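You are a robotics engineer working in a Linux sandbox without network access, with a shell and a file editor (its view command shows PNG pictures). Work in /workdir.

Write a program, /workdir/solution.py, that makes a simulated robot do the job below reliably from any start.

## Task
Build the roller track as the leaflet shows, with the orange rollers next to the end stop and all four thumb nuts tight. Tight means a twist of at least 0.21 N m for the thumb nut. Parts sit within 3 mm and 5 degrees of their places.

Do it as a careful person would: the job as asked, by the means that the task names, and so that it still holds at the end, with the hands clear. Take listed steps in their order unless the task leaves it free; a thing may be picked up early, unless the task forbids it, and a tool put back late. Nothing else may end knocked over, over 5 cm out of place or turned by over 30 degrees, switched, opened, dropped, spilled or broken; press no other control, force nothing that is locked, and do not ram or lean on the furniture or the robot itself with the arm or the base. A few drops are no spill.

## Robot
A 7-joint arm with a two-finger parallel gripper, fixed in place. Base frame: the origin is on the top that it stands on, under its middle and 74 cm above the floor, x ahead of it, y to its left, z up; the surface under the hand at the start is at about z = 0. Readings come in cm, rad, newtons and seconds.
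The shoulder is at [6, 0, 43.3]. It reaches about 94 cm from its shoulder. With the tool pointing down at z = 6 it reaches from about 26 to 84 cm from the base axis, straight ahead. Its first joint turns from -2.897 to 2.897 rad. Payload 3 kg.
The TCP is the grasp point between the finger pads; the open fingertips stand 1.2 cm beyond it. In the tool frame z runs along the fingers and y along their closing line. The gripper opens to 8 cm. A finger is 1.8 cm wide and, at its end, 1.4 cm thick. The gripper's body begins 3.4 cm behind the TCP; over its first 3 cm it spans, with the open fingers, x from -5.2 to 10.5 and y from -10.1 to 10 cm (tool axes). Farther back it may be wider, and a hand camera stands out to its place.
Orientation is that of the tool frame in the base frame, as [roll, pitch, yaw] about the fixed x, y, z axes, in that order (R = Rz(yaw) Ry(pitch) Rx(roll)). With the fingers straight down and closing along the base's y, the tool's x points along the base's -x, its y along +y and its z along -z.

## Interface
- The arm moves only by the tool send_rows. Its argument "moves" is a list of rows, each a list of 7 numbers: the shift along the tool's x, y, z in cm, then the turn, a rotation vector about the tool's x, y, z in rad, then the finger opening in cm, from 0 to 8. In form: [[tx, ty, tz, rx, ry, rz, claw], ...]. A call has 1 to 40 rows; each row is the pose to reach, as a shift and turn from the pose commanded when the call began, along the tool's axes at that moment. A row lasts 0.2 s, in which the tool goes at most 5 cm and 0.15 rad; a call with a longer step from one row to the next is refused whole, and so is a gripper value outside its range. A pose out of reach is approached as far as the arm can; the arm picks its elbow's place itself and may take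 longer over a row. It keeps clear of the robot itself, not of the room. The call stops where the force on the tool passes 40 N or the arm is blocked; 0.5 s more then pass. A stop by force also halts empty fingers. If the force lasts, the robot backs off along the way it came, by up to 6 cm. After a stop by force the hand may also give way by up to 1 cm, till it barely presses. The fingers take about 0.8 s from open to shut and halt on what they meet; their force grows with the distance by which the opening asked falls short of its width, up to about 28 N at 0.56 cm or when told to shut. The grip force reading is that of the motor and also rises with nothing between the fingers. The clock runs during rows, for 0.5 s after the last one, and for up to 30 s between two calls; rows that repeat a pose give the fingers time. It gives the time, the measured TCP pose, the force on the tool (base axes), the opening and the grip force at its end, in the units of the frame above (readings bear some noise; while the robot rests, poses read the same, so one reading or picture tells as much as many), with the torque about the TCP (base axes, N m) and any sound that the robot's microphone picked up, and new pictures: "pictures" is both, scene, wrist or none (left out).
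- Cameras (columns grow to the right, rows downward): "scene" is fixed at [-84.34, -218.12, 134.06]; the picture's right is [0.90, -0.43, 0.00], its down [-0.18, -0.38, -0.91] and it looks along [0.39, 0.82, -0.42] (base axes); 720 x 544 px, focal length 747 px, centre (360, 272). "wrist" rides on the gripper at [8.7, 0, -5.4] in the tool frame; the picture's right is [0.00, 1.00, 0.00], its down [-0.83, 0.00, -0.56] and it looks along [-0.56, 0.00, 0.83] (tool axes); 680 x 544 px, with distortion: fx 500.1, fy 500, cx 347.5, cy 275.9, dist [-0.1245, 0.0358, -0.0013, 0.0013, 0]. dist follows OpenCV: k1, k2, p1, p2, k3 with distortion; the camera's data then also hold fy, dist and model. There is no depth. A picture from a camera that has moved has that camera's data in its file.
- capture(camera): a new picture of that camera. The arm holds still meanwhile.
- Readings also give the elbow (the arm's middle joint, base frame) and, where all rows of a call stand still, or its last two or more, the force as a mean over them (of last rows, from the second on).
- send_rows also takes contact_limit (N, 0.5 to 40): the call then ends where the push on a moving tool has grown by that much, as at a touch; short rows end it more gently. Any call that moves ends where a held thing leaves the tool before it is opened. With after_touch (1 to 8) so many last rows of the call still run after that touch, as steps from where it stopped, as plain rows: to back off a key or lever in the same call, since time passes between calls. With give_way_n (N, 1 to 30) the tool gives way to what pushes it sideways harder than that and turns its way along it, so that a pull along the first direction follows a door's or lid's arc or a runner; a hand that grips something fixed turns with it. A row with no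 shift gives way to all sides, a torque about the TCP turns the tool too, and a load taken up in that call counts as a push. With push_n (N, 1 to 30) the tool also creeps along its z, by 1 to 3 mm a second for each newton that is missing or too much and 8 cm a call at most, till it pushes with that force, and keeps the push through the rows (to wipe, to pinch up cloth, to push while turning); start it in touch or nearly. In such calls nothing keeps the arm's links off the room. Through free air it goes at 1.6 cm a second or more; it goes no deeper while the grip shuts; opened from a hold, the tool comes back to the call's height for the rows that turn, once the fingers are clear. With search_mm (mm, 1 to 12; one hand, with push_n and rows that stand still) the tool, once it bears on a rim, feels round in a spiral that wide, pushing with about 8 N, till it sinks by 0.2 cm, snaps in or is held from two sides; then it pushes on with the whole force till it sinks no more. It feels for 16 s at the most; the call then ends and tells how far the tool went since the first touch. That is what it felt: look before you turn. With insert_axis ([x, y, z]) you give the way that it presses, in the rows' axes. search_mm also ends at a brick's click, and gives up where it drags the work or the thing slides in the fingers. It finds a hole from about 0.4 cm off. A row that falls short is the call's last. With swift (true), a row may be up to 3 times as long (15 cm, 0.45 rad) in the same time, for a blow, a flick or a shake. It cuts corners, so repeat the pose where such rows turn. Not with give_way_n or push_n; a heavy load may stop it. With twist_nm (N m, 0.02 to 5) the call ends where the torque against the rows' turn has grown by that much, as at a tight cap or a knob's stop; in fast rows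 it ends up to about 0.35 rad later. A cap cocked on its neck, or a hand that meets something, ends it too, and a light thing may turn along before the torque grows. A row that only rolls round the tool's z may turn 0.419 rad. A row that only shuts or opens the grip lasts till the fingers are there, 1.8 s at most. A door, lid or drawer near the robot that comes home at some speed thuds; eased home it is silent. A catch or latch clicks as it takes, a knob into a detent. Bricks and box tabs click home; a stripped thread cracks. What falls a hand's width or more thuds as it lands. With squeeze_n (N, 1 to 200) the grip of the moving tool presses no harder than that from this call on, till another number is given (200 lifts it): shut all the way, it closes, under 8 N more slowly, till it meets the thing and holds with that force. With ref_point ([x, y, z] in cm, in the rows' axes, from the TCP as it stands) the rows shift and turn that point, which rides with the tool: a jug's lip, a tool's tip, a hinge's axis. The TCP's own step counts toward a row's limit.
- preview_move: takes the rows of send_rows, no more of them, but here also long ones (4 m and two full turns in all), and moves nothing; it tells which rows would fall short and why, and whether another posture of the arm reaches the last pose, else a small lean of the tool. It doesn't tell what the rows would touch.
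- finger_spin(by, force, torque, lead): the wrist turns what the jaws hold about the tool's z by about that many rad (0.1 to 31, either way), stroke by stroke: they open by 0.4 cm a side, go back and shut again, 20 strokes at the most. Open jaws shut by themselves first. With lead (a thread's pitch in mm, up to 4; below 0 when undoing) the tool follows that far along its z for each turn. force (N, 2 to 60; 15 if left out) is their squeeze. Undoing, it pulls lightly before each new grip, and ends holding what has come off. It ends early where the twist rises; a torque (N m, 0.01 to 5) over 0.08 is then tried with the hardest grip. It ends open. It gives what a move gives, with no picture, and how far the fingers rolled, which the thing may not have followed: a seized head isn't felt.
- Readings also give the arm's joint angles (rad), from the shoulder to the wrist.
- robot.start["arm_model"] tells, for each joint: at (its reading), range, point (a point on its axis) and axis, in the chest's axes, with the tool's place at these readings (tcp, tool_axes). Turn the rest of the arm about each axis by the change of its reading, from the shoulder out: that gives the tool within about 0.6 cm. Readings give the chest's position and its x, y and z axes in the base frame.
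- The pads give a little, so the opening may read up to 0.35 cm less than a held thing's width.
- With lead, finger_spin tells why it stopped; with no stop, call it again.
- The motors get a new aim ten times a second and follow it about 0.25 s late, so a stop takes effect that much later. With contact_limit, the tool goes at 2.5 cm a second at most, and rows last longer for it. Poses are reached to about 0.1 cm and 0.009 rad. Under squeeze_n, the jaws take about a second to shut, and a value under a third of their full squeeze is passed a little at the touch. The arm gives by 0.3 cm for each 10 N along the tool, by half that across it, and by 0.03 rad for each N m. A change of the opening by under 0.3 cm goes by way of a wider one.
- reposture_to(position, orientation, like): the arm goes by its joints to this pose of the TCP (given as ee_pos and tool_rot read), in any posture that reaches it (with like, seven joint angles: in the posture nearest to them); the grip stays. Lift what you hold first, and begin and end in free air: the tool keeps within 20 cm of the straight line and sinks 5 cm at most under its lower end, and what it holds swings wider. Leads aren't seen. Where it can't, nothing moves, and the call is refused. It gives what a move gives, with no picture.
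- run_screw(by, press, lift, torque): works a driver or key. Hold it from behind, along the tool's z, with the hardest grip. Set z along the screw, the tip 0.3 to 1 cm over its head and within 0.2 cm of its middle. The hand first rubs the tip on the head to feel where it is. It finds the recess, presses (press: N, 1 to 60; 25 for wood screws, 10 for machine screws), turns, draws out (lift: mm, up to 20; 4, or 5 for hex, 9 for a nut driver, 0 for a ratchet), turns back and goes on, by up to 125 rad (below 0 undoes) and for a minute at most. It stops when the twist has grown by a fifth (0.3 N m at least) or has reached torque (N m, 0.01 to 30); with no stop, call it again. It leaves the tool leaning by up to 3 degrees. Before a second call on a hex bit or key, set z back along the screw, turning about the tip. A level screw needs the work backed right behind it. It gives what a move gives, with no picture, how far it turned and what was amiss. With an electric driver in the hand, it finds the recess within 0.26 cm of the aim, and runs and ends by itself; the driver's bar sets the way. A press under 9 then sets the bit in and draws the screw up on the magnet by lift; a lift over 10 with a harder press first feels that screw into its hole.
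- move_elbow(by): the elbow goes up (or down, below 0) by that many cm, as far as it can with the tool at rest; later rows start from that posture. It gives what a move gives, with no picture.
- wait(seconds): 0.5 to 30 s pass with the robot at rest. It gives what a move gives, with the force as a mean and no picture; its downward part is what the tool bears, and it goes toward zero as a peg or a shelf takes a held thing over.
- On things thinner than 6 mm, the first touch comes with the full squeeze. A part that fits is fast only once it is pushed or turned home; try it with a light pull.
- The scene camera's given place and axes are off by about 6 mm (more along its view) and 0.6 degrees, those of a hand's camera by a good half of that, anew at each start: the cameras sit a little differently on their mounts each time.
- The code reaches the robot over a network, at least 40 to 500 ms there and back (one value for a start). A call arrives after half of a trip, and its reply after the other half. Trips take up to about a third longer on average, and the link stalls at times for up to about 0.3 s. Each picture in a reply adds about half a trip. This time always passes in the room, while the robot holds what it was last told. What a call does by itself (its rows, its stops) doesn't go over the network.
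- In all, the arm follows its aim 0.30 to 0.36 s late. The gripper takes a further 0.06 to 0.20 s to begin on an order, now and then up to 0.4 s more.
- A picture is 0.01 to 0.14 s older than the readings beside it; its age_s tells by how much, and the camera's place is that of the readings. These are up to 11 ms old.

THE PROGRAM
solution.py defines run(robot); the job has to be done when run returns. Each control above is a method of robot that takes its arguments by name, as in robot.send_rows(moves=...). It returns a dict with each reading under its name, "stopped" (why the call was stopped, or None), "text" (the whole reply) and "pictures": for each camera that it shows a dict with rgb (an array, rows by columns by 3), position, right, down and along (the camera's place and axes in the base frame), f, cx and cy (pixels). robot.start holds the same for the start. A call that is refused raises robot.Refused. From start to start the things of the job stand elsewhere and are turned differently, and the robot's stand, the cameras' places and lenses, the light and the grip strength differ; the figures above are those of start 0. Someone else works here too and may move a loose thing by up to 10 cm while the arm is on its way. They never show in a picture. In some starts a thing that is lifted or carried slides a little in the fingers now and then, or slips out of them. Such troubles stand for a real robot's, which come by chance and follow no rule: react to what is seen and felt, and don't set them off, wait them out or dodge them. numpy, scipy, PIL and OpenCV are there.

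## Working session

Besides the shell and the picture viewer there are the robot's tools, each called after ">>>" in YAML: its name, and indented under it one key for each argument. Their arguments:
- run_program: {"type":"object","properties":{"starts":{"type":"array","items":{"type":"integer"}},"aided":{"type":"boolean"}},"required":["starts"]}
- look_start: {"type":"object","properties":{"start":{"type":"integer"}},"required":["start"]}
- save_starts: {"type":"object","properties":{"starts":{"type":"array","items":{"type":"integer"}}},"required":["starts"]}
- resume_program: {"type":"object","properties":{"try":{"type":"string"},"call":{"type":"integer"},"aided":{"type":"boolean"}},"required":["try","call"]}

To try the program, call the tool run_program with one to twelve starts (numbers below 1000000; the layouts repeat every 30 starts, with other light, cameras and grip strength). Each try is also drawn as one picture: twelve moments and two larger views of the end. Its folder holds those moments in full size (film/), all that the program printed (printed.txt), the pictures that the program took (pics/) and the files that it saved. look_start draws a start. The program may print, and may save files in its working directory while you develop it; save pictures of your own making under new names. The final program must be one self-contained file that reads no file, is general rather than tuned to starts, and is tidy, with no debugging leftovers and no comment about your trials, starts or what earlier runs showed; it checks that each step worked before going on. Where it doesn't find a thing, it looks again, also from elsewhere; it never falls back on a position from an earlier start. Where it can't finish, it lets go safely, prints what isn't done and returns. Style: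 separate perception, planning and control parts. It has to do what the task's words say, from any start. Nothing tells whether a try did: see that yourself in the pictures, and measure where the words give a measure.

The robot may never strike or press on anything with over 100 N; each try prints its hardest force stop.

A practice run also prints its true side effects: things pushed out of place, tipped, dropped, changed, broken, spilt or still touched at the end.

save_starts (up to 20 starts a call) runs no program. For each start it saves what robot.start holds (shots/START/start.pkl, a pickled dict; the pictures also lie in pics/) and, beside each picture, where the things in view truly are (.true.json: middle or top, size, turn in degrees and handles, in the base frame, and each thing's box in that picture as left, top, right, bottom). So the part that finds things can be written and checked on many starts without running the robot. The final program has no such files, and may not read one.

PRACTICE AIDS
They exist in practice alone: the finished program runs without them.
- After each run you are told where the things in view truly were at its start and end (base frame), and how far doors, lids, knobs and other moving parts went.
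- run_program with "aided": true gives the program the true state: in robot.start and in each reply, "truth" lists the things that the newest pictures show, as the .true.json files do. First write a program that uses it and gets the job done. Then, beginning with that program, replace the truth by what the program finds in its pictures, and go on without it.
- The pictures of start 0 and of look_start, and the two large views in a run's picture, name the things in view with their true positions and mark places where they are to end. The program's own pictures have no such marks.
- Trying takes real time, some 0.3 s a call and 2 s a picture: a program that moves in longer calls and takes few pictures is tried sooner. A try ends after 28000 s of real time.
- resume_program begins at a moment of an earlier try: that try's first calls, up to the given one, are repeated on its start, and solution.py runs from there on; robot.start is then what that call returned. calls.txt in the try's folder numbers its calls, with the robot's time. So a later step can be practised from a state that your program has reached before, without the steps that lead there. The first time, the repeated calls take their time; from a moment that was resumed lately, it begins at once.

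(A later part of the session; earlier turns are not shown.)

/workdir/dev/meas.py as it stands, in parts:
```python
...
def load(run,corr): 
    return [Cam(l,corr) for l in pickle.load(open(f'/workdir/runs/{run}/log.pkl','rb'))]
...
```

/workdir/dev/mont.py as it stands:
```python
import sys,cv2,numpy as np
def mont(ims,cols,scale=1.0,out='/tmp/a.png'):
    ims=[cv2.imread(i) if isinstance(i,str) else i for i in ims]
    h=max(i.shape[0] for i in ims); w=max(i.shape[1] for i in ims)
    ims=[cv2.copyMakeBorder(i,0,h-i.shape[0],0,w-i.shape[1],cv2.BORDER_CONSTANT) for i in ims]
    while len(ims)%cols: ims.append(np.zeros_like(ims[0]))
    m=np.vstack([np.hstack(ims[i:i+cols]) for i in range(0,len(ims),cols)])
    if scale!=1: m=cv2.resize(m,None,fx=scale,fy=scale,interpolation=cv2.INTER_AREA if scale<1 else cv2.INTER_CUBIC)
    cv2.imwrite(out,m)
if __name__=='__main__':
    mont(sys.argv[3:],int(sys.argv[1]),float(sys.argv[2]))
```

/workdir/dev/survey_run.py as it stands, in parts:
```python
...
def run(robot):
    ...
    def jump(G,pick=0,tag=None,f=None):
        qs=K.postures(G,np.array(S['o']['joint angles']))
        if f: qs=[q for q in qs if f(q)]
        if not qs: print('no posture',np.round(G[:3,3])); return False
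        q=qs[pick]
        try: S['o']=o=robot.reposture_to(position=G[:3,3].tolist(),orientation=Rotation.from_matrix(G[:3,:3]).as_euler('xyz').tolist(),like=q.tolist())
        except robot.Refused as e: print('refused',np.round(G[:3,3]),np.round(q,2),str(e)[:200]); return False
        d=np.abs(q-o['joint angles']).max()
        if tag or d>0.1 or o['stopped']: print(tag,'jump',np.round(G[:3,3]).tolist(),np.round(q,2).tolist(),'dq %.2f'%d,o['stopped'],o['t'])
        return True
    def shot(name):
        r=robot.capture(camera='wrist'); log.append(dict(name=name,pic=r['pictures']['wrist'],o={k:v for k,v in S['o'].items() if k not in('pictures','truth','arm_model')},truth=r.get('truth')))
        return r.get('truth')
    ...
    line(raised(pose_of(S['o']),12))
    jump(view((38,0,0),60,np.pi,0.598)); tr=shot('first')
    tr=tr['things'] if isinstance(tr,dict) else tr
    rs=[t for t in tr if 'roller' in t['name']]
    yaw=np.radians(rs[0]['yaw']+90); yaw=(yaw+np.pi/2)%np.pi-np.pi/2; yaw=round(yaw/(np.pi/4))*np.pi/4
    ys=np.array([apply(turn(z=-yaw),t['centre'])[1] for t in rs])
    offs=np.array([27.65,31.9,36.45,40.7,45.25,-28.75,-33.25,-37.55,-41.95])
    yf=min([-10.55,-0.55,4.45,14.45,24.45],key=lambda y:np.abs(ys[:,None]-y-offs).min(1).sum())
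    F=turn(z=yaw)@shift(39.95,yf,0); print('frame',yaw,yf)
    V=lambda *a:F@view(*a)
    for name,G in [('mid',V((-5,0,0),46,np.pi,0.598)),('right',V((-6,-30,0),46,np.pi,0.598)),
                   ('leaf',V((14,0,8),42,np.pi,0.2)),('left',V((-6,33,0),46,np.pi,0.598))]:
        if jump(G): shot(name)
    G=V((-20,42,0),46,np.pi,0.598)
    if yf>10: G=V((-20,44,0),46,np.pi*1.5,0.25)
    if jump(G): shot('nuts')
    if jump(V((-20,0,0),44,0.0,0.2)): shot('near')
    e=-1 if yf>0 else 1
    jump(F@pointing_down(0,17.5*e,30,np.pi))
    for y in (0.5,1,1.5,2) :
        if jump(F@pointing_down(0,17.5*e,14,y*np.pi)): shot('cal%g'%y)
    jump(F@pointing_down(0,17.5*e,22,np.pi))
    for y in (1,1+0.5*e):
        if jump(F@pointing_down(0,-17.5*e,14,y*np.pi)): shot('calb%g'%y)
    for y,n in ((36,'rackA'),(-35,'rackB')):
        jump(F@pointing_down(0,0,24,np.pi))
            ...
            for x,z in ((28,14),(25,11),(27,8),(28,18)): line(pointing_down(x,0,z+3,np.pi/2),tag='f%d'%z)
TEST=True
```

>>> run_program:
  starts: [4,12,1]
  aided: true

```text
start 4: the program ran to its end; ended at 86 s after 49 calls; force stops 0; side effects: none; picture: runs/014_start4/film.png
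truly, at the start (base frame, cm): steel roller middle [40.5, 44.7, 2.4], turned -90.0 degrees; steel roller middle [40.5, 35.9, 2.4], turned -90.0 degrees; steel roller middle [40.5, 31.4, 2.4], turned -90.0 degrees; steel roller middle [40.5, 27.1, 2.4], turned -90.0 degrees; steel roller middle [40.5, -29.3, 2.4], turned -90.0 degrees; steel roller middle [40.5, -38.1, 2.4], turned -90.0 degrees; steel roller middle [40.5, -42.5, 2.4], turned -90.0 degrees; brake roller middle [40.5, 40.2, 2.4], turned -90.0 degrees; brake roller middle [40.5, -33.8, 2.4], turned -90.0 degrees; red end stop middle [25.5, -34.6, 4.4], turned 0.0 degrees; yellow guide bar middle [19.8, -13.3, 0.9], turned -95.0 degrees; yellow guide bar middle [28.5, 5.3, 0.9], turned -89.0 degrees; thumb nut middle [36.1, 51.5, 0.8], turned -114.0 degrees; thumb nut middle [27.2, 39.9, 0.8], turned 112.0 degrees; thumb nut middle [37.5, 20.7, 0.8], turned 128.0 degrees
truly, at the end (base frame, cm): steel roller middle [40.5, 44.7, 2.4], turned -90.0 degrees; steel roller middle [40.5, 35.9, 2.4], turned -90.0 degrees; steel roller middle [40.5, 31.4, 2.4], turned -90.0 degrees; steel roller middle [40.5, 27.1, 2.4], turned -90.0 degrees; steel roller middle [40.5, -29.3, 2.4], turned -90.0 degrees; steel roller middle [40.5, -38.1, 2.4], turned -90.0 degrees; steel roller middle [40.5, -42.5, 2.4], turned -90.0 degrees; brake roller middle [40.5, 40.2, 2.4], turned -90.0 degrees; brake roller middle [40.5, -33.8, 2.4], turned -90.0 degrees; red end stop middle [25.5, -34.6, 4.4], turned 0.0 degrees; yellow guide bar middle [19.8, -13.3, 0.9], turned -95.0 degrees; yellow guide bar middle [28.5, 5.3, 0.9], turned -89.0 degrees; thumb nut middle [36.1, 51.5, 0.8], turned -114.0 degrees; thumb nut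 middle [37.5, 20.7, 0.8], turned 128.0 degrees; track leaflet middle [59.9, -3.9, 13.3], turned -90.0 degrees
frame 0.0 -0.55
None jump [38.0, 33.0, 37.0] [0.65, 0.09, -0.0, 2.11, 0.35, 1.45, 0.51] dq 0.16 None 12.5
None jump [24.0, 42.0, 37.0] [0.97, -0.01, -0.0, 2.25, 0.5, 1.3, 0.73] dq 0.33 None 14.5
no posture [30. -1. 34.]
None jump [40.0, 17.0, 22.0] [0.46, -0.04, 0.0, 2.79, 0.0, 0.39, 0.46] dq 0.11 None 33.7
a jump [40.0, -43.0, 12.0] [-0.9, 0.57, 0.0, 2.2, -0.01, 0.37, -0.89] dq 0.02 None 64.6
l-18 [0.15, 0.12, -0.07, -0.0, -0.0, -0.0] [-0.49, 0.34, -0.0, 2.72, 0.04, 0.08, -0.53] None False 67.0
l0 [-0.19, 0.08, -0.01, -0.0, 0.0, 0.0] [0.02, 0.3, 0.0, 2.84, 0.16, 0.0, -0.13] None False 69.0
l18 [-0.03, -0.13, 0.12, -0.0, 0.0, -0.0] [0.58, 0.35, -0.05, 2.72, 0.24, 0.08, 0.29] None False 71.0
l45 [0.08, -0.09, 0.33, -0.0, 0.0, -0.0] [1.06, 0.61, -0.12, 2.14, 0.19, 0.4, 0.78] None False 73.3
l0 [0.02, -0.13, -0.39, 0.0, -0.0, 0.0] [0.02, 0.28, -0.01, 2.86, 0.11, 0.0, -0.1] None False 76.7
l-42 [-0.11, -0.02, -0.11, 0.0, -0.0, 0.0] [-0.91, 0.57, 0.01, 2.2, -0.02, 0.37, -0.88] None False 79.9
l18 [0.27, 0.09, -0.05, 0.0, 0.0, -0.0] [0.58, 0.34, -0.05, 2.73, 0.2, 0.08, 0.32] None False 84.1
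no posture [28.  0. 19.]

start 12: the program ran to its end; ended at 85 s after 49 calls; force stops 0; side effects: none; picture: runs/014_start12/film.png
truly, at the start (base frame, cm): steel roller middle [70.8, 13.5, 2.4], turned -135.0 degrees; steel roller middle [64.6, 7.3, 2.4], turned -135.0 degrees; steel roller middle [61.4, 4.1, 2.4], turned -135.0 degrees; steel roller middle [58.4, 1.1, 2.4], turned -135.0 degrees; steel roller middle [18.5, -38.8, 2.4], turned -135.0 degrees; steel roller middle [12.3, -45.0, 2.4], turned -135.0 degrees; steel roller middle [9.2, -48.1, 2.4], turned -135.0 degrees; brake roller middle [67.6, 10.3, 2.4], turned -135.0 degrees; brake roller middle [15.3, -42.0, 2.4], turned -135.0 degrees; red end stop middle [4.2, -31.9, 4.4], turned -45.0 degrees; yellow guide bar middle [17.6, -5.8, 0.9], turned -138.0 degrees; yellow guide bar middle [26.1, -5.8, 0.9], turned -134.0 degrees; thumb nut middle [51.6, 31.9, 0.8], turned -46.0 degrees; thumb nut middle [57.1, 16.9, 0.8], turned 26.0 degrees; thumb nut middle [49.4, 11.8, 0.8], turned 16.0 degrees; thumb nut middle [41.5, 2.3, 0.8], turned 20.0 degrees
truly, at the end (base frame, cm): steel roller middle [70.8, 13.5, 2.4], turned -135.0 degrees; steel roller middle [64.6, 7.3, 2.4], turned -135.0 degrees; steel roller middle [61.4, 4.1, 2.4], turned -135.0 degrees; steel roller middle [58.4, 1.1, 2.4], turned -135.0 degrees; steel roller middle [18.5, -38.8, 2.4], turned -135.0 degrees; steel roller middle [12.3, -45.0, 2.4], turned -135.0 degrees; steel roller middle [9.2, -48.1, 2.4], turned -135.0 degrees; brake roller middle [67.6, 10.3, 2.4], turned -135.0 degrees; brake roller middle [15.3, -42.0, 2.4], turned -135.0 degrees; red end stop middle [4.2, -31.9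, 4.4], turned -45.0 degrees; yellow guide bar middle [17.6, -5.8, 0.9], turned -138.0 degrees; yellow guide bar middle [26.1, -5.8, 0.9], turned -134.0 degrees; thumb nut middle [57.1, 16.9, 0.8], turned 26.0 degrees; thumb nut middle [49.4, 11.8, 0.8], turned 16.0 degrees; thumb nut middle [41.5, 2.3, 0.8], turned 20.0 degrees; track leaflet middle [48.6, -37.8, 13.3], turned -135.0 degrees
frame -0.7853981633974483 14.45
None jump [16.0, -38.0, 37.0] [-1.2, -0.05, 0.0, 2.27, -0.23, 1.48, -0.33] dq 0.12 None 7.6
None jump [49.0, 21.0, 36.0] [0.48, 0.02, 0.0, 2.2, -0.08, 1.16, -0.27] dq 0.11 None 13.8
no posture [ 31. -11.  34.]
None jump [17.0, -39.0, 25.0] [-1.29, -0.06, -0.0, 2.7, -0.0, 0.5, -0.51] dq 0.17 None 62.4
a jump [9.0, -48.0, 12.0] [-1.51, 0.46, -0.0, 2.43, 0.01, 0.25, -0.73] dq 0.01 None 64.2
l-18 [-0.11, 0.13, 0.11, 0.0, -0.0, -0.0] [-0.97, 0.33, -0.01, 2.77, 0.07, 0.04, -0.26] None False 66.5
l0 [0.04, 0.13, -0.26, 0.0, 0.01, 0.01] [-0.42, 0.32, -0.04, 2.76, 0.17, 0.08, 0.16] None False 68.4
l18 [0.13, 0.03, -0.06, -0.0, 0.0, -0.0] [0.0, 0.43, -0.08, 2.5, 0.18, 0.21, 0.53] None False 70.3
l45 [0.04, -0.22, 0.65, 0.0, -0.01, -0.0] [0.32, 0.81, -0.11, 1.74, 0.13, 0.6, 0.92] None False 72.6
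l0 [-0.45, -0.03, -0.55, 0.0, -0.01, -0.0] [-0.41, 0.31, -0.05, 2.75, 0.18, 0.08, 0.14] None False 75.9
l-42 [0.68, 0.17, 0.22, -0.0, 0.01, -0.0] [-1.47, 0.46, -0.04, 2.44, 0.05, 0.24, -0.77] None False 79.0
l18 [-0.81, 0.04, -0.15, 0.0, -0.0, 0.01] [0.03, 0.44, -0.12, 2.48, 0.2, 0.23, 0.52] None False 83.0
no posture [28.  0. 19.]

start 1: the program ran to its end; ended at 99 s after 51 calls; force stops 0; side effects: none; picture: runs/014_start1/film.png
truly, at the start (base frame, cm): steel roller middle [40.5, 69.7, 2.4], turned -90.0 degrees; steel roller middle [40.5, 60.9, 2.4], turned -90.0 degrees; steel roller middle [40.5, 56.4, 2.4], turned -90.0 degrees; steel roller middle [40.5, 52.1, 2.4], turned -90.0 degrees; steel roller middle [40.5, -4.3, 2.4], turned -90.0 degrees; steel roller middle [40.5, -13.1, 2.4], turned -90.0 degrees; steel roller middle [40.5, -17.5, 2.4], turned -90.0 degrees; brake roller middle [40.5, 65.2, 2.4], turned -90.0 degrees; brake roller middle [40.5, -8.8, 2.4], turned -90.0 degrees; red end stop middle [25.5, -9.6, 4.4], turned 0.0 degrees; yellow guide bar middle [16.8, 19.6, 0.9], turned -98.0 degrees; yellow guide bar middle [27.7, 25.6, 0.9], turned -91.0 degrees; thumb nut middle [22.9, 72.8, 0.8], turned -152.0 degrees; thumb nut middle [24.8, 66.0, 0.8], turned 26.0 degrees; thumb nut middle [28.1, 60.4, 0.8], turned 55.0 degrees; thumb nut middle [22.0, 47.6, 0.8], turned -59.0 degrees
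truly, at the end (base frame, cm): steel roller middle [40.5, 69.7, 2.4], turned -90.0 degrees; steel roller middle [40.5, 60.9, 2.4], turned -90.0 degrees; steel roller middle [40.5, 56.4, 2.4], turned -90.0 degrees; steel roller middle [40.5, 52.1, 2.4], turned -90.0 degrees; steel roller middle [40.5, -4.3, 2.4], turned -90.0 degrees; steel roller middle [40.5, -13.1, 2.4], turned -90.0 degrees; steel roller middle [40.5, -17.5, 2.4], turned -90.0 degrees; brake roller middle [40.5, 65.2, 2.4], turned -90.0 degrees; brake roller middle [40.5, -8.8, 2.4], turned -90.0 degrees; red end stop middle [25.5, -9.6, 4.4], turned 0.0 degrees; yellow guide bar middle [16.8, 19.6, 0.9], turned -98.0 degrees; yellow guide bar middle [27.7, 25.6, 0.9], turned -91.0 degrees; thumb nut middle [22.9, 72.8, 0.8], turned -152.0 degrees; thumb nut middle [24.8, 66.0, 0.8], turned 26.0 degrees; thumb nut middle [28.1, 60.4, 0.8], turned 55.0 degrees; thumb nut middle [22.0, 47.6, 0.8], turned -59.0 degrees
frame 0.0 24.45
None jump [39.0, 24.0, 37.0] [0.5, -0.01, 0.0, 2.23, 0.28, 1.46, 0.4] dq 0.12 None 6.0
a jump [40.0, -18.0, 12.0] [-0.77, 0.35, 0.16, 2.7, -0.55, 0.11, -0.07] dq 0.04 None 76.6
l-18 [0.21, 0.08, -0.06, -0.0, -0.0, 0.0] [0.05, 0.3, 0.03, 2.82, -0.44, 0.02, 0.52] None False 79.1
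l0 [-0.09, -0.15, 0.23, -0.0, -0.0, 0.0] [0.41, 0.4, 0.13, 2.6, -0.35, 0.15, 0.89] None False 81.2
l18 [0.17, 0.19, 0.05, -0.0, -0.0, 0.0] [0.68, 0.58, 0.19, 2.19, -0.28, 0.39, 1.1] None False 83.2
l45 [-0.01, -0.01, 0.14, -0.0, -0.0, 0.0] [0.99, 1.19, 0.21, 1.0, -0.24, 0.97, 1.21] None False 85.7
l0 [-0.27, -0.02, -0.43, 0.0, -0.01, -0.0] [0.4, 0.38, 0.15, 2.6, -0.36, 0.17, 0.89] None False 89.2
l-42 [0.06, -0.01, 0.26, 0.0, 0.0, -0.0] [-0.7, 0.36, 0.12, 2.7, -0.48, 0.09, -0.12] None False 92.4
l18 [-0.22, -0.09, -0.2, 0.0, 0.01, 0.0] [0.67, 0.58, 0.19, 2.19, -0.26, 0.39, 1.07] None False 96.7
no posture [28.  0. 19.]
```

```bash
cd /workdir; ls runs | tail -4; python3 - <<'E'
import sys,pickle; sys.path.insert(0,'dev')
from mont import *
D=pickle.load(open('runs/014_start12/log.pkl','rb')); L=D['log']
print([l['name'] for l in L]); print(str(L[1]['truth'])[:400])
mont([l['pic']['rgb'][:,:,::-1].copy() for l in L],5,0.46)
E
```

```text
013_start93
014_start1
014_start12
014_start4
['first', 'mid', 'right', 'leaf', 'left', 'nuts', 'cal0.5', 'cal1', 'cal1.5', 'cal2', 'calb1', 'calb0.5', 'rackA', 'rackAh', 'rackB', 'rackBh', 'stoph']
[{'name': 'steel roller', 'centre': [70.8, 13.5, 2.4], 'size': [2.8, 16.6, 2.8], 'yaw': -135.0, 'tilt': 9, 'foot_top_z': [0.8, 4.0]}, {'name': 'steel roller', 'centre': [64.6, 7.3, 2.4], 'size': [2.8, 16.6, 2.8], 'yaw': -135.0, 'tilt': 9, 'foot_top_z': [0.8, 4.0]}, {'name': 'steel roller', 'centre': [61.4, 4.1, 2.4], 'size': [2.8, 16.6, 2.8], 'yaw': -135.0, 'tilt': 9, 'foot_top_z': [0.8, 4.0]}, {'
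```

View /tmp/a.png

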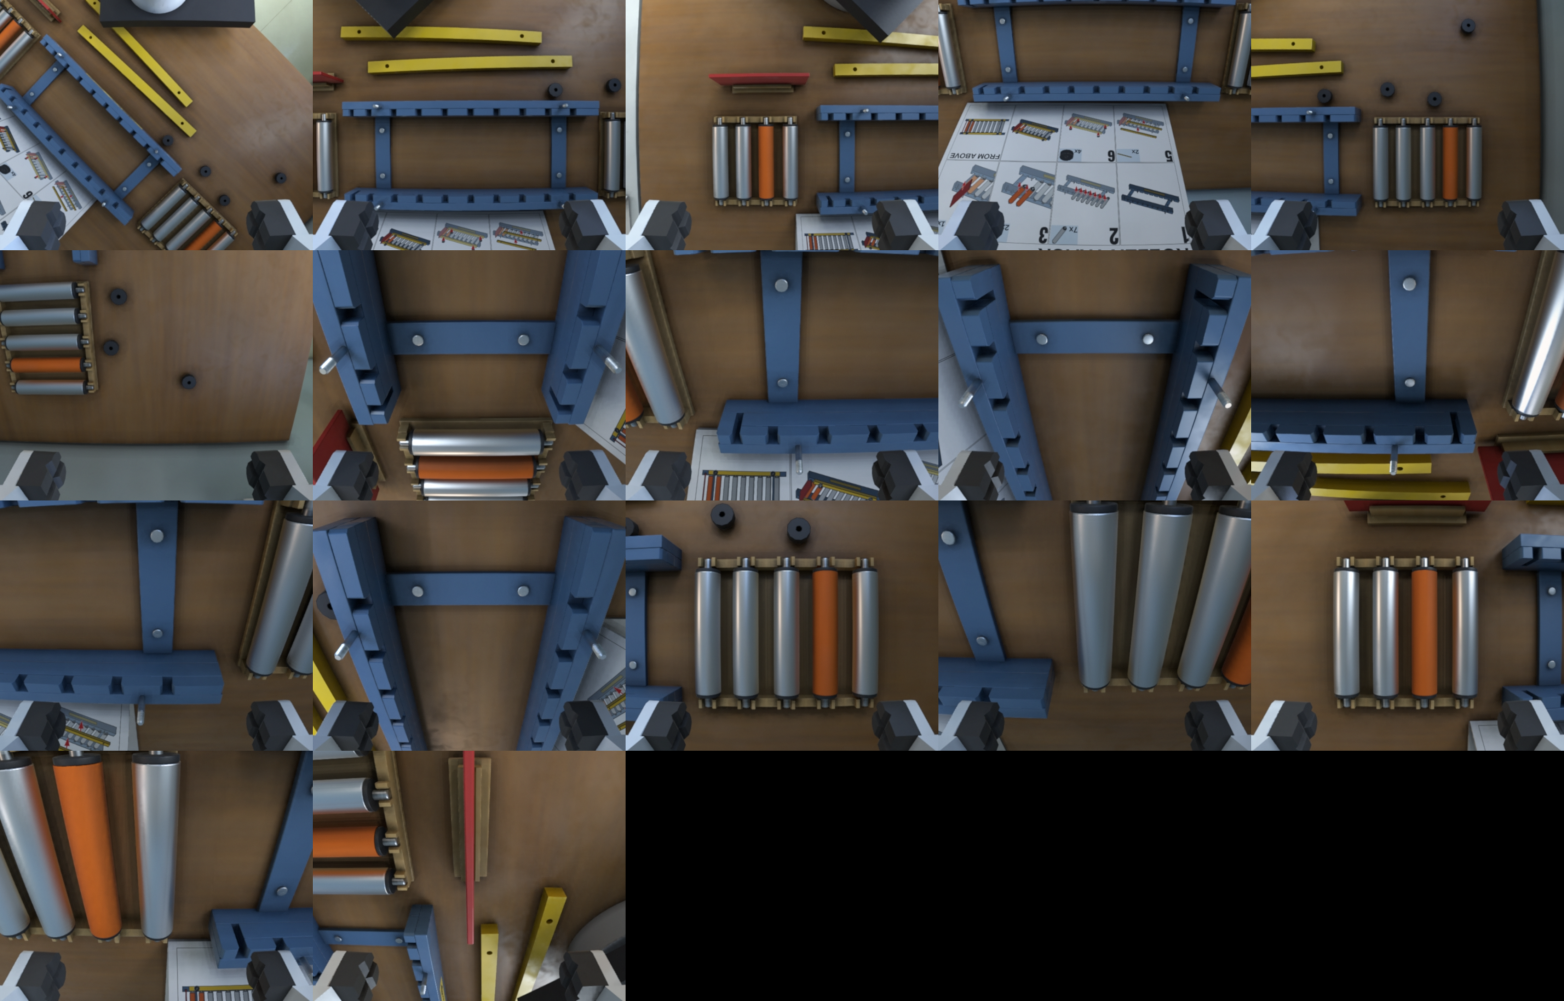

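```bash
cd /workdir; python3 - <<'E'
s=open('dev/survey_run.py').read()
s=s.replace("TEST=True","TEST=False").replace("    if jump(V((-20,0,0),44,0.0,0.2)): shot('near')\n","").replace("if tag or d>0.1 or o['stopped']","if tag or d>0.5 or o['stopped']").replace("; print('frame',yaw,yf)","")
open('dev/survey_run.py','w').write(s)
E
cat src/00_head.py src/30_kin.py dev/survey_run.py > solution.py
```

```text
(no output)
```

>>> run_program:
  starts: [3,9,13,16,17,18,19,20,23,27]
  aided: true

```text
start 3: the program ran to its end; ended at 62 s after 39 calls; force stops 0; side effects: none; picture: runs/015_start3/film.png
truly, at the start (base frame, cm): steel roller middle [40.5, 34.7, 2.4], turned -90.0 degrees; steel roller middle [40.5, 25.9, 2.4], turned -90.0 degrees; steel roller middle [40.5, 21.4, 2.4], turned -90.0 degrees; steel roller middle [40.5, 17.1, 2.4], turned -90.0 degrees; steel roller middle [40.5, -39.3, 2.4], turned -90.0 degrees; steel roller middle [40.5, -48.1, 2.4], turned -90.0 degrees; steel roller middle [40.5, -52.5, 2.4], turned -90.0 degrees; brake roller middle [40.5, 30.2, 2.4], turned -90.0 degrees; brake roller middle [40.5, -43.8, 2.4], turned -90.0 degrees; red end stop middle [25.5, -44.6, 4.4], turned 0.0 degrees; yellow guide bar middle [17.2, -16.0, 0.9], turned -82.0 degrees; yellow guide bar middle [28.0, -8.7, 0.9], turned 89.0 degrees; thumb nut middle [20.6, 34.2, 0.8], turned 102.0 degrees; thumb nut middle [20.1, 16.9, 0.8], turned 79.0 degrees; thumb nut middle [17.2, 11.3, 0.8], turned 65.0 degrees; thumb nut middle [28.0, 15.8, 0.8], turned 81.0 degrees
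truly, at the end (base frame, cm): steel roller middle [40.5, 34.7, 2.4], turned -90.0 degrees; steel roller middle [40.5, 25.9, 2.4], turned -90.0 degrees; steel roller middle [40.5, 21.4, 2.4], turned -90.0 degrees; steel roller middle [40.5, 17.1, 2.4], turned -90.0 degrees; steel roller middle [40.5, -39.3, 2.4], turned -90.0 degrees; steel roller middle [40.5, -48.1, 2.4], turned -90.0 degrees; steel roller middle [40.5, -52.5, 2.4], turned -90.0 degrees; brake roller middle [40.5, 30.2, 2.4], turned -90.0 degrees; brake roller middle [40.5, -43.8, 2.4], turned -90.0 degrees; red end stop middle [25.5, -44.6, 4.4], turned 0.0 degrees; yellow guide bar middle [17.2, -16.0, 0.9], turned -82.0 degrees; yellow guide bar middle [28.0, -8.7, 0.9], turned 89.0 degrees; thumb nut middle [20.6, 34.2, 0.8], turned 102.0 degrees; thumb nut middle [20.1, 16.9, 0.8], turned 79.0 degrees; thumb nut middle [17.2, 11.3, 0.8], turned 65.0 degrees; thumb nut middle [28.0, 15.8, 0.8], turned 81.0 degrees

start 9: the program ran to its end; ended at 63 s after 39 calls; force stops 0; side effects: none; picture: runs/015_start9/film.png
truly, at the start (base frame, cm): steel roller middle [40.5, 44.7, 2.4], turned -90.0 degrees; steel roller middle [40.5, 35.9, 2.4], turned -90.0 degrees; steel roller middle [40.5, 31.4, 2.4], turned -90.0 degrees; steel roller middle [40.5, 27.1, 2.4], turned -90.0 degrees; steel roller middle [40.5, -29.3, 2.4], turned -90.0 degrees; steel roller middle [40.5, -38.1, 2.4], turned -90.0 degrees; steel roller middle [40.5, -42.5, 2.4], turned -90.0 degrees; brake roller middle [40.5, 40.2, 2.4], turned -90.0 degrees; brake roller middle [40.5, -33.8, 2.4], turned -90.0 degrees; red end stop middle [25.5, -34.6, 4.4], turned 0.0 degrees; yellow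 guide bar middle [18.7, 2.0, 0.9], turned -99.0 degrees; yellow guide bar middle [26.2, -4.3, 0.9], turned -91.0 degrees; thumb nut middle [45.8, 10.7, 0.8], turned -76.0 degrees; track leaflet middle [60.1, 1.2, 13.3], turned -89.0 degrees
truly, at the end (base frame, cm): steel roller middle [40.5, 44.7, 2.4], turned -90.0 degrees; steel roller middle [40.5, 35.9, 2.4], turned -90.0 degrees; steel roller middle [40.5, 31.4, 2.4], turned -90.0 degrees; steel roller middle [40.5, 27.1, 2.4], turned -90.0 degrees; steel roller middle [40.5, -29.3, 2.4], turned -90.0 degrees; steel roller middle [40.5, -38.1, 2.4], turned -90.0 degrees; steel roller middle [40.5, -42.5, 2.4], turned -90.0 degrees; brake roller middle [40.5, 40.2, 2.4], turned -90.0 degrees; brake roller middle [40.5, -33.8, 2.4], turned -90.0 degrees; red end stop middle [25.5, -34.6, 4.4], turned 0.0 degrees; yellow guide bar middle [18.7, 2.0, 0.9], turned -99.0 degrees; yellow guide bar middle [26.2, -4.3, 0.9], turned -91.0 degrees; thumb nut middle [27.8, 25.4, 0.8], turned 112.0 degrees; thumb nut middle [45.8, 10.7, 0.8], turned -76.0 degrees

start 13: the program ran to its end; ended at 60 s after 39 calls; force stops 0; side effects: none; picture: runs/015_start13/film.png
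truly, at the start (base frame, cm): steel roller middle [40.5, 59.7, 2.4], turned -90.0 degrees; steel roller middle [40.5, 50.9, 2.4], turned -90.0 degrees; steel roller middle [40.5, 46.3, 2.4], turned -90.0 degrees; steel roller middle [40.5, 42.1, 2.4], turned -90.0 degrees; steel roller middle [40.5, -14.3, 2.4], turned -90.0 degrees; steel roller middle [40.5, -23.1, 2.4], turned -90.0 degrees; steel roller middle [40.5, -27.5, 2.4], turned -90.0 degrees; brake roller middle [40.5, 55.1, 2.4], turned -90.0 degrees; brake roller middle [40.5, -18.9, 2.4], turned -90.0 degrees; red end stop middle [25.5, -19.6, 4.4], turned 0.0 degrees; yellow guide bar middle [26.5, 11.6, 0.9], turned -83.0 degrees; thumb nut middle [27.5, 61.0, 0.8], turned 139.0 degrees; thumb nut middle [35.2, 34.3, 0.8], turned -91.0 degrees; thumb nut middle [25.3, 38.9, 0.8], turned -179.0 degrees; track leaflet middle [60.9, 16.7, 13.3], turned -92.0 degrees
truly, at the end (base frame, cm): steel roller middle [40.5, 59.7, 2.4], turned -90.0 degrees; steel roller middle [40.5, 50.9, 2.4], turned -90.0 degrees; steel roller middle [40.5, 46.3, 2.4], turned -90.0 degrees; steel roller middle [40.5, 42.1, 2.4], turned -90.0 degrees; steel roller middle [40.5, -14.3, 2.4], turned -90.0 degrees; steel roller middle [40.5, -23.1, 2.4], turned -90.0 degrees; steel roller middle [40.5, -27.5, 2.4], turned -90.0 degrees; brake roller middle [40.5, 55.1, 2.4], turned -90.0 degrees; brake roller middle [40.5, -18.9, 2.4], turned -90.0 degrees; red end stop middle [25.5, -19.6, 4.4], turned 0.0 degrees; yellow guide bar middle [17.6, 18.6, 0.9], turned -93.0 degrees; yellow guide bar middle [26.5, 11.6, 0.9], turned -83.0 degrees; thumb nut middle [27.5, 61.0, 0.8], turned 139.0 degrees; thumb nut middle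 [35.2, 34.3, 0.8], turned -91.0 degrees; thumb nut middle [25.3, 38.9, 0.8], turned -179.0 degrees

start 16: the program ran to its end; ended at 64 s after 39 calls; force stops 0; side effects: none; picture: runs/015_start16/film.png
truly, at the start (base frame, cm): steel roller middle [77.9, 20.6, 2.4], turned -135.0 degrees; steel roller middle [71.7, 14.4, 2.4], turned -135.0 degrees; steel roller middle [68.5, 11.2, 2.4], turned -135.0 degrees; steel roller middle [65.5, 8.2, 2.4], turned -135.0 degrees; steel roller middle [25.6, -31.7, 2.4], turned -135.0 degrees; steel roller middle [19.3, -37.9, 2.4], turned -135.0 degrees; steel roller middle [16.2, -41.0, 2.4], turned -135.0 degrees; brake roller middle [74.7, 17.4, 2.4], turned -135.0 degrees; brake roller middle [22.4, -34.9, 2.4], turned -135.0 degrees; red end stop middle [11.2, -24.8, 4.4], turned -45.0 degrees; yellow guide bar middle [29.1, 6.7, 0.9], turned -123.0 degrees; yellow guide bar middle [38.6, -0.4, 0.9], turned -132.0 degrees; thumb nut middle [80.0, 26.5, 0.8], turned 102.0 degrees; thumb nut middle [59.6, 31.9, 0.8], turned 18.0 degrees; thumb nut middle [59.1, 22.5, 0.8], turned -138.0 degrees; thumb nut middle [48.9, 20.4, 0.8], turned 55.0 degrees
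truly, at the end (base frame, cm): steel roller middle [77.9, 20.6, 2.4], turned -135.0 degrees; steel roller middle [71.7, 14.4, 2.4], turned -135.0 degrees; steel roller middle [68.5, 11.2, 2.4], turned -135.0 degrees; steel roller middle [65.5, 8.2, 2.4], turned -135.0 degrees; steel roller middle [25.6, -31.7, 2.4], turned -135.0 degrees; steel roller middle [19.3, -37.9, 2.4], turned -135.0 degrees; steel roller middle [16.2, -41.0, 2.4], turned -135.0 degrees; brake roller middle [74.7, 17.4, 2.4], turned -135.0 degrees; brake roller middle [22.4, -34.9, 2.4], turned -135.0 degrees; red end stop middle [11.2, -24.8, 4.4], turned -45.0 degrees; yellow guide bar middle [29.1, 6.7, 0.9], turned -123.0 degrees; yellow guide bar middle [38.6, -0.4, 0.9], turned -132.0 degrees; thumb nut middle [80.0, 26.5, 0.8], turned 102.0 degrees; thumb nut middle [59.6, 31.9, 0.8], turned 18.0 degrees; thumb nut middle [59.1, 22.5, 0.8], turned -138.0 degrees; thumb nut middle [48.9, 20.4, 0.8], turned 55.0 degrees

start 17: the program ran to its end; ended at 61 s after 39 calls; force stops 0; side effects: none; picture: runs/015_start17/film.png
truly, at the start (base frame, cm): steel roller middle [40.5, 44.7, 2.4], turned -90.0 degrees; steel roller middle [40.5, 35.9, 2.4], turned -90.0 degrees; steel roller middle [40.5, 31.4, 2.4], turned -90.0 degrees; steel roller middle [40.5, 27.1, 2.4], turned -90.0 degrees; steel roller middle [40.5, -29.3, 2.4], turned -90.0 degrees; steel roller middle [40.5, -38.1, 2.4], turned -90.0 degrees; steel roller middle [40.5, -42.5, 2.4], turned -90.0 degrees; brake roller middle [40.5, 40.2, 2.4], turned -90.0 degrees; brake roller middle [40.5, -33.8, 2.4], turned -90.0 degrees; red end stop middle [25.5, -34.6, 4.4], turned 0.0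 degrees; yellow guide bar middle [15.8, -4.5, 0.9], turned -91.0 degrees; yellow guide bar middle [21.7, -3.3, 0.9], turned -93.0 degrees; thumb nut middle [22.8, 54.0, 0.8], turned 105.0 degrees; thumb nut middle [22.7, 36.9, 0.8], turned 15.0 degrees; thumb nut middle [20.4, 26.9, 0.8], turned 107.0 degrees; thumb nut middle [28.4, 29.7, 0.8], turned 97.0 degrees
truly, at the end (base frame, cm): steel roller middle [40.5, 27.1, 2.4], turned -90.0 degrees; steel roller middle [40.5, -29.3, 2.4], turned -90.0 degrees; steel roller middle [40.5, -38.1, 2.4], turned -90.0 degrees; steel roller middle [40.5, -42.5, 2.4], turned -90.0 degrees; brake roller middle [40.5, -33.8, 2.4], turned -90.0 degrees; red end stop middle [25.5, -34.6, 4.4], turned 0.0 degrees; yellow guide bar middle [15.8, -4.5, 0.9], turned -91.0 degrees; yellow guide bar middle [21.7, -3.3, 0.9], turned -93.0 degrees; thumb nut middle [22.7, 36.9, 0.8], turned 15.0 degrees; thumb nut middle [20.4, 26.9, 0.8], turned 107.0 degrees; thumb nut middle [28.4, 29.7, 0.8], turned 97.0 degrees

start 18: the program ran to its end; ended at 67 s after 39 calls; force stops 0; side effects: none; picture: runs/015_start18/film.png
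truly, at the start (base frame, cm): steel roller middle [77.9, 20.6, 2.4], turned -135.0 degrees; steel roller middle [71.7, 14.4, 2.4], turned -135.0 degrees; steel roller middle [68.5, 11.2, 2.4], turned -135.0 degrees; steel roller middle [65.5, 8.2, 2.4], turned -135.0 degrees; steel roller middle [25.6, -31.7, 2.4], turned -135.0 degrees; steel roller middle [19.3, -37.9, 2.4], turned -135.0 degrees; steel roller middle [16.2, -41.0, 2.4], turned -135.0 degrees; brake roller middle [74.7, 17.4, 2.4], turned -135.0 degrees; brake roller middle [22.4, -34.9, 2.4], turned -135.0 degrees; red end stop middle [11.2, -24.8, 4.4], turned -45.0 degrees; yellow guide bar middle [29.4, 6.7, 0.9], turned -145.0 degrees; yellow guide bar middle [35.5, 0.3, 0.9], turned -133.0 degrees; thumb nut middle [68.2, 29.7, 0.8], turned 9.0 degrees; thumb nut middle [55.9, 27.7, 0.8], turned 26.0 degrees; thumb nut middle [61.4, 21.2, 0.8], turned 146.0 degrees; thumb nut middle [51.7, 17.3, 0.8], turned -29.0 degrees
truly, at the end (base frame, cm): steel roller middle [77.9, 20.6, 2.4], turned -135.0 degrees; steel roller middle [71.7, 14.4, 2.4], turned -135.0 degrees; steel roller middle [68.5, 11.2, 2.4], turned -135.0 degrees; steel roller middle [65.5, 8.2, 2.4], turned -135.0 degrees; steel roller middle [25.6, -31.7, 2.4], turned -135.0 degrees; steel roller middle [19.3, -37.9, 2.4], turned -135.0 degrees; steel roller middle [16.2, -41.0, 2.4], turned -135.0 degrees; brake roller middle [74.7, 17.4, 2.4], turned -135.0 degrees; brake roller middle [22.4, -34.9, 2.4], turned -135.0 degrees; red end stop middle [11.2, -24.8, 4.4], turned -45.0 degrees; yellow guide bar middle [29.4, 6.7, 0.9], turned -145.0 degrees; yellow guide bar middle [35.5, 0.3, 0.9], turned -133.0 degrees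; thumb nut middle [68.2, 29.7, 0.8], turned 9.0 degrees; thumb nut middle [55.9, 27.7, 0.8], turned 26.0 degrees; thumb nut middle [61.4, 21.2, 0.8], turned 146.0 degrees; thumb nut middle [51.7, 17.3, 0.8], turned -29.0 degrees

start 19: the program ran to its end; ended at 73 s after 39 calls; force stops 0; side effects: none; picture: runs/015_start19/film.png
truly, at the start (base frame, cm): steel roller middle [40.5, 59.7, 2.4], turned -90.0 degrees; steel roller middle [40.5, 50.9, 2.4], turned -90.0 degrees; steel roller middle [40.5, 46.4, 2.4], turned -90.0 degrees; steel roller middle [40.5, 42.1, 2.4], turned -90.0 degrees; steel roller middle [40.5, -14.3, 2.4], turned -90.0 degrees; steel roller middle [40.5, -23.1, 2.4], turned -90.0 degrees; steel roller middle [40.5, -27.5, 2.4], turned -90.0 degrees; brake roller middle [40.5, 55.2, 2.4], turned -90.0 degrees; brake roller middle [40.5, -18.8, 2.4], turned -90.0 degrees; red end stop middle [25.5, -19.6, 4.4], turned 0.0 degrees; yellow guide bar middle [17.6, 12.6, 0.9], turned -87.0 degrees; yellow guide bar middle [27.8, 12.7, 0.9], turned -89.0 degrees; thumb nut middle [38.7, 29.6, 0.9], turned 37.0 degrees; track leaflet middle [62.1, 14.0, 13.3], turned -90.0 degrees
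truly, at the end (base frame, cm): steel roller middle [40.5, 59.7, 2.4], turned -90.0 degrees; steel roller middle [40.5, 50.9, 2.4], turned -90.0 degrees; steel roller middle [40.5, 46.4, 2.4], turned -90.0 degrees; steel roller middle [40.5, 42.1, 2.4], turned -90.0 degrees; steel roller middle [40.5, -14.3, 2.4], turned -90.0 degrees; steel roller middle [40.5, -23.1, 2.4], turned -90.0 degrees; steel roller middle [40.5, -27.5, 2.4], turned -90.0 degrees; brake roller middle [40.5, 55.2, 2.4], turned -90.0 degrees; brake roller middle [40.5, -18.8, 2.4], turned -90.0 degrees; red end stop middle [25.5, -19.6, 4.4], turned 0.0 degrees; yellow guide bar middle [17.6, 12.6, 0.9], turned -87.0 degrees; yellow guide bar middle [27.8, 12.7, 0.9], turned -89.0 degrees; thumb nut middle [38.7, 29.6, 0.9], turned 37.0 degrees

start 20: the program ran to its end; ended at 69 s after 39 calls; force stops 0; side effects: none; picture: runs/015_start20/film.png
truly, at the start (base frame, cm): steel roller middle [40.5, 44.7, 2.4], turned -90.0 degrees; steel roller middle [40.5, 35.9, 2.4], turned -90.0 degrees; steel roller middle [40.5, 31.4, 2.4], turned -90.0 degrees; steel roller middle [40.5, 27.1, 2.4], turned -90.0 degrees; steel roller middle [40.5, -29.3, 2.4], turned -90.0 degrees; steel roller middle [40.5, -38.1, 2.4], turned -90.0 degrees; steel roller middle [40.5, -42.5, 2.4], turned -90.0 degrees; brake roller middle [40.5, 40.2, 2.4], turned -90.0 degrees; brake roller middle [40.5, -33.8, 2.4], turned -90.0 degrees; red end stop middle [25.5, -34.6, 4.4], turned 0.0 degrees; yellow guide bar middle [20.3, 0.5, 0.9], turned -86.0 degrees; yellow guide bar middle [26.4, -4.7, 0.9], turned -87.0 degrees; thumb nut middle [26.3, 36.8, 0.8], turned 68.0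 degrees; thumb nut middle [45.0, 9.7, 0.8], turned 115.0 degrees
truly, at the end (base frame, cm): steel roller middle [40.5, 44.7, 2.4], turned -90.0 degrees; steel roller middle [40.5, 35.9, 2.4], turned -90.0 degrees; steel roller middle [40.5, 31.4, 2.4], turned -90.0 degrees; steel roller middle [40.5, 27.1, 2.4], turned -90.0 degrees; steel roller middle [40.5, -29.3, 2.4], turned -90.0 degrees; steel roller middle [40.5, -38.1, 2.4], turned -90.0 degrees; steel roller middle [40.5, -42.5, 2.4], turned -90.0 degrees; brake roller middle [40.5, 40.2, 2.4], turned -90.0 degrees; brake roller middle [40.5, -33.8, 2.4], turned -90.0 degrees; red end stop middle [25.5, -34.6, 4.4], turned 0.0 degrees; yellow guide bar middle [20.3, 0.5, 0.9], turned -86.0 degrees; yellow guide bar middle [26.4, -4.7, 0.9], turned -87.0 degrees; thumb nut middle [26.3, 36.8, 0.8], turned 68.0 degrees; thumb nut middle [45.0, 9.7, 0.8], turned 115.0 degrees

start 23: the program ran to its end; ended at 65 s after 39 calls; force stops 0; side effects: none; picture: runs/015_start23/film.png
truly, at the start (base frame, cm): steel roller middle [40.5, 69.7, 2.4], turned -90.0 degrees; steel roller middle [40.5, 60.9, 2.4], turned -90.0 degrees; steel roller middle [40.5, 56.3, 2.4], turned -90.0 degrees; steel roller middle [40.5, 52.1, 2.4], turned -90.0 degrees; steel roller middle [40.5, -4.3, 2.4], turned -90.0 degrees; steel roller middle [40.5, -13.1, 2.4], turned -90.0 degrees; steel roller middle [40.5, -17.5, 2.4], turned -90.0 degrees; brake roller middle [40.5, 65.1, 2.4], turned -90.0 degrees; brake roller middle [40.5, -8.9, 2.4], turned -90.0 degrees; yellow guide bar middle [18.4, 27.6, 0.9], turned -84.0 degrees; yellow guide bar middle [24.8, 22.8, 0.9], turned -91.0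 degrees; thumb nut middle [24.6, 77.8, 0.8], turned 166.0 degrees; thumb nut middle [26.2, 66.1, 0.8], turned 124.0 degrees; thumb nut middle [16.2, 56.0, 0.8], turned 122.0 degrees; thumb nut middle [25.6, 46.9, 0.8], turned -15.0 degrees
truly, at the end (base frame, cm): steel roller middle [40.5, 69.7, 2.4], turned -90.0 degrees; steel roller middle [40.5, 60.9, 2.4], turned -90.0 degrees; steel roller middle [40.5, 56.3, 2.4], turned -90.0 degrees; steel roller middle [40.5, 52.1, 2.4], turned -90.0 degrees; steel roller middle [40.5, -4.3, 2.4], turned -90.0 degrees; steel roller middle [40.5, -13.1, 2.4], turned -90.0 degrees; steel roller middle [40.5, -17.5, 2.4], turned -90.0 degrees; brake roller middle [40.5, 65.1, 2.4], turned -90.0 degrees; brake roller middle [40.5, -8.9, 2.4], turned -90.0 degrees; red end stop middle [25.5, -9.6, 4.4], turned 0.0 degrees; yellow guide bar middle [18.4, 27.6, 0.9], turned -84.0 degrees; yellow guide bar middle [24.8, 22.8, 0.9], turned -91.0 degrees; thumb nut middle [24.6, 77.8, 0.8], turned 166.0 degrees; thumb nut middle [26.2, 66.1, 0.8], turned 124.0 degrees; thumb nut middle [16.2, 56.0, 0.8], turned 122.0 degrees; thumb nut middle [25.6, 46.9, 0.8], turned -15.0 degrees

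start 27: the program ran to its end; ended at 63 s after 39 calls; force stops 0; side effects: none; picture: runs/015_start27/film.png
truly, at the start (base frame, cm): steel roller middle [40.5, 59.7, 2.4], turned -90.0 degrees; steel roller middle [40.5, 50.9, 2.4], turned -90.0 degrees; steel roller middle [40.5, 46.4, 2.4], turned -90.0 degrees; steel roller middle [40.5, 42.1, 2.4], turned -90.0 degrees; steel roller middle [40.5, -14.3, 2.4], turned -90.0 degrees; steel roller middle [40.5, -23.1, 2.4], turned -90.0 degrees; steel roller middle [40.5, -27.5, 2.4], turned -90.0 degrees; brake roller middle [40.5, 55.2, 2.4], turned -90.0 degrees; brake roller middle [40.5, -18.8, 2.4], turned -90.0 degrees; red end stop middle [25.5, -19.6, 4.4], turned 0.0 degrees; yellow guide bar middle [17.5, 20.6, 0.9], turned -89.0 degrees; yellow guide bar middle [24.6, 11.1, 0.9], turned -87.0 degrees; thumb nut middle [7.8, 57.6, 0.8], turned 123.0 degrees; thumb nut middle [8.5, 38.8, 0.8], turned 177.0 degrees; thumb nut middle [36.6, 25.2, 0.8], turned -179.0 degrees; track leaflet middle [59.8, 12.1, 13.3], turned -90.0 degrees
truly, at the end (base frame, cm): steel roller middle [40.5, 59.7, 2.4], turned -90.0 degrees; steel roller middle [40.5, 50.9, 2.4], turned -90.0 degrees; steel roller middle [40.5, 46.4, 2.4], turned -90.0 degrees; steel roller middle [40.5, 42.1, 2.4], turned -90.0 degrees; steel roller middle [40.5, -14.3, 2.4], turned -90.0 degrees; steel roller middle [40.5, -23.1, 2.4], turned -90.0 degrees; steel roller middle [40.5, -27.5, 2.4], turned -90.0 degrees; brake roller middle [40.5, 55.2, 2.4], turned -90.0 degrees; brake roller middle [40.5, -18.8, 2.4], turned -90.0 degrees; red end stop middle [25.5, -19.6, 4.4], turned 0.0 degrees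; yellow guide bar middle [17.5, 20.6, 0.9], turned -89.0 degrees; yellow guide bar middle [24.6, 11.1, 0.9], turned -87.0 degrees; thumb nut middle [7.8, 57.6, 0.8], turned 123.0 degrees; thumb nut middle [8.5, 38.8, 0.8], turned 177.0 degrees; thumb nut middle [36.6, 25.2, 0.8], turned -179.0 degrees
```

```bash
cd /workdir; cat > /tmp/t.py <<'E'
import sys,pickle; sys.path.insert(0,'dev')
from mont import *
import numpy as np
def ramp(x,a,b): return np.clip((x-a)/(b-a),0,1)
def classes(rgb):
    L=np.log(cv2.GaussianBlur(rgb.astype(np.float32),(0,0),1.0)+2); a=L[...,0]-L[...,1]; b=L[...,1]-L[...,2]; v=L.mean(2); w=a+b
    wood=ramp(w,0.1,0.3)*ramp(a,0.5,0.4)*ramp(b,0.7,0.55)
    ref=np.median(v[wood>0.5])
    grey=ramp(w,-0.55,-0.4)*ramp(w,0.2,0.0)
    return dict(blue=ramp(w,-0.4,-0.6),yellow=ramp(b-a,0.35,0.6),orange=ramp(a,0.35,0.55)*ramp(b,0.35,0.55),red=ramp(a-b,0.3,0.6),wood=wood,black=grey*ramp(v-ref,0.4,0.1),steel=grey*ramp(v-ref,0.1,0.4))
col=dict(blue=(255,80,0),yellow=(0,255,255),orange=(0,128,255),red=(0,0,255),wood=(30,60,90),black=(0,200,0),steel=(255,255,255))
ims=[]
for run,names in [('015_start13',('mid','rackAh')),('014_start4',('right','rackBh')),('015_start18',('left','rackA')),('015_start19',('mid','cal1'))]:
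    D=pickle.load(open(f'runs/{run}/log.pkl','rb'))
    for l in D['log']:
        if l['name'] in names:
            c=classes(l['pic']['rgb']); o=sum(c[k][...,None]*np.array(col[k]) for k in c)
            ims+=[l['pic']['rgb'][:,:,::-1].copy(),np.clip(o,0,255).astype(np.uint8)]
mont(ims,4,0.6)
E
python3 /tmp/t.py
```

```text
(no output)
```

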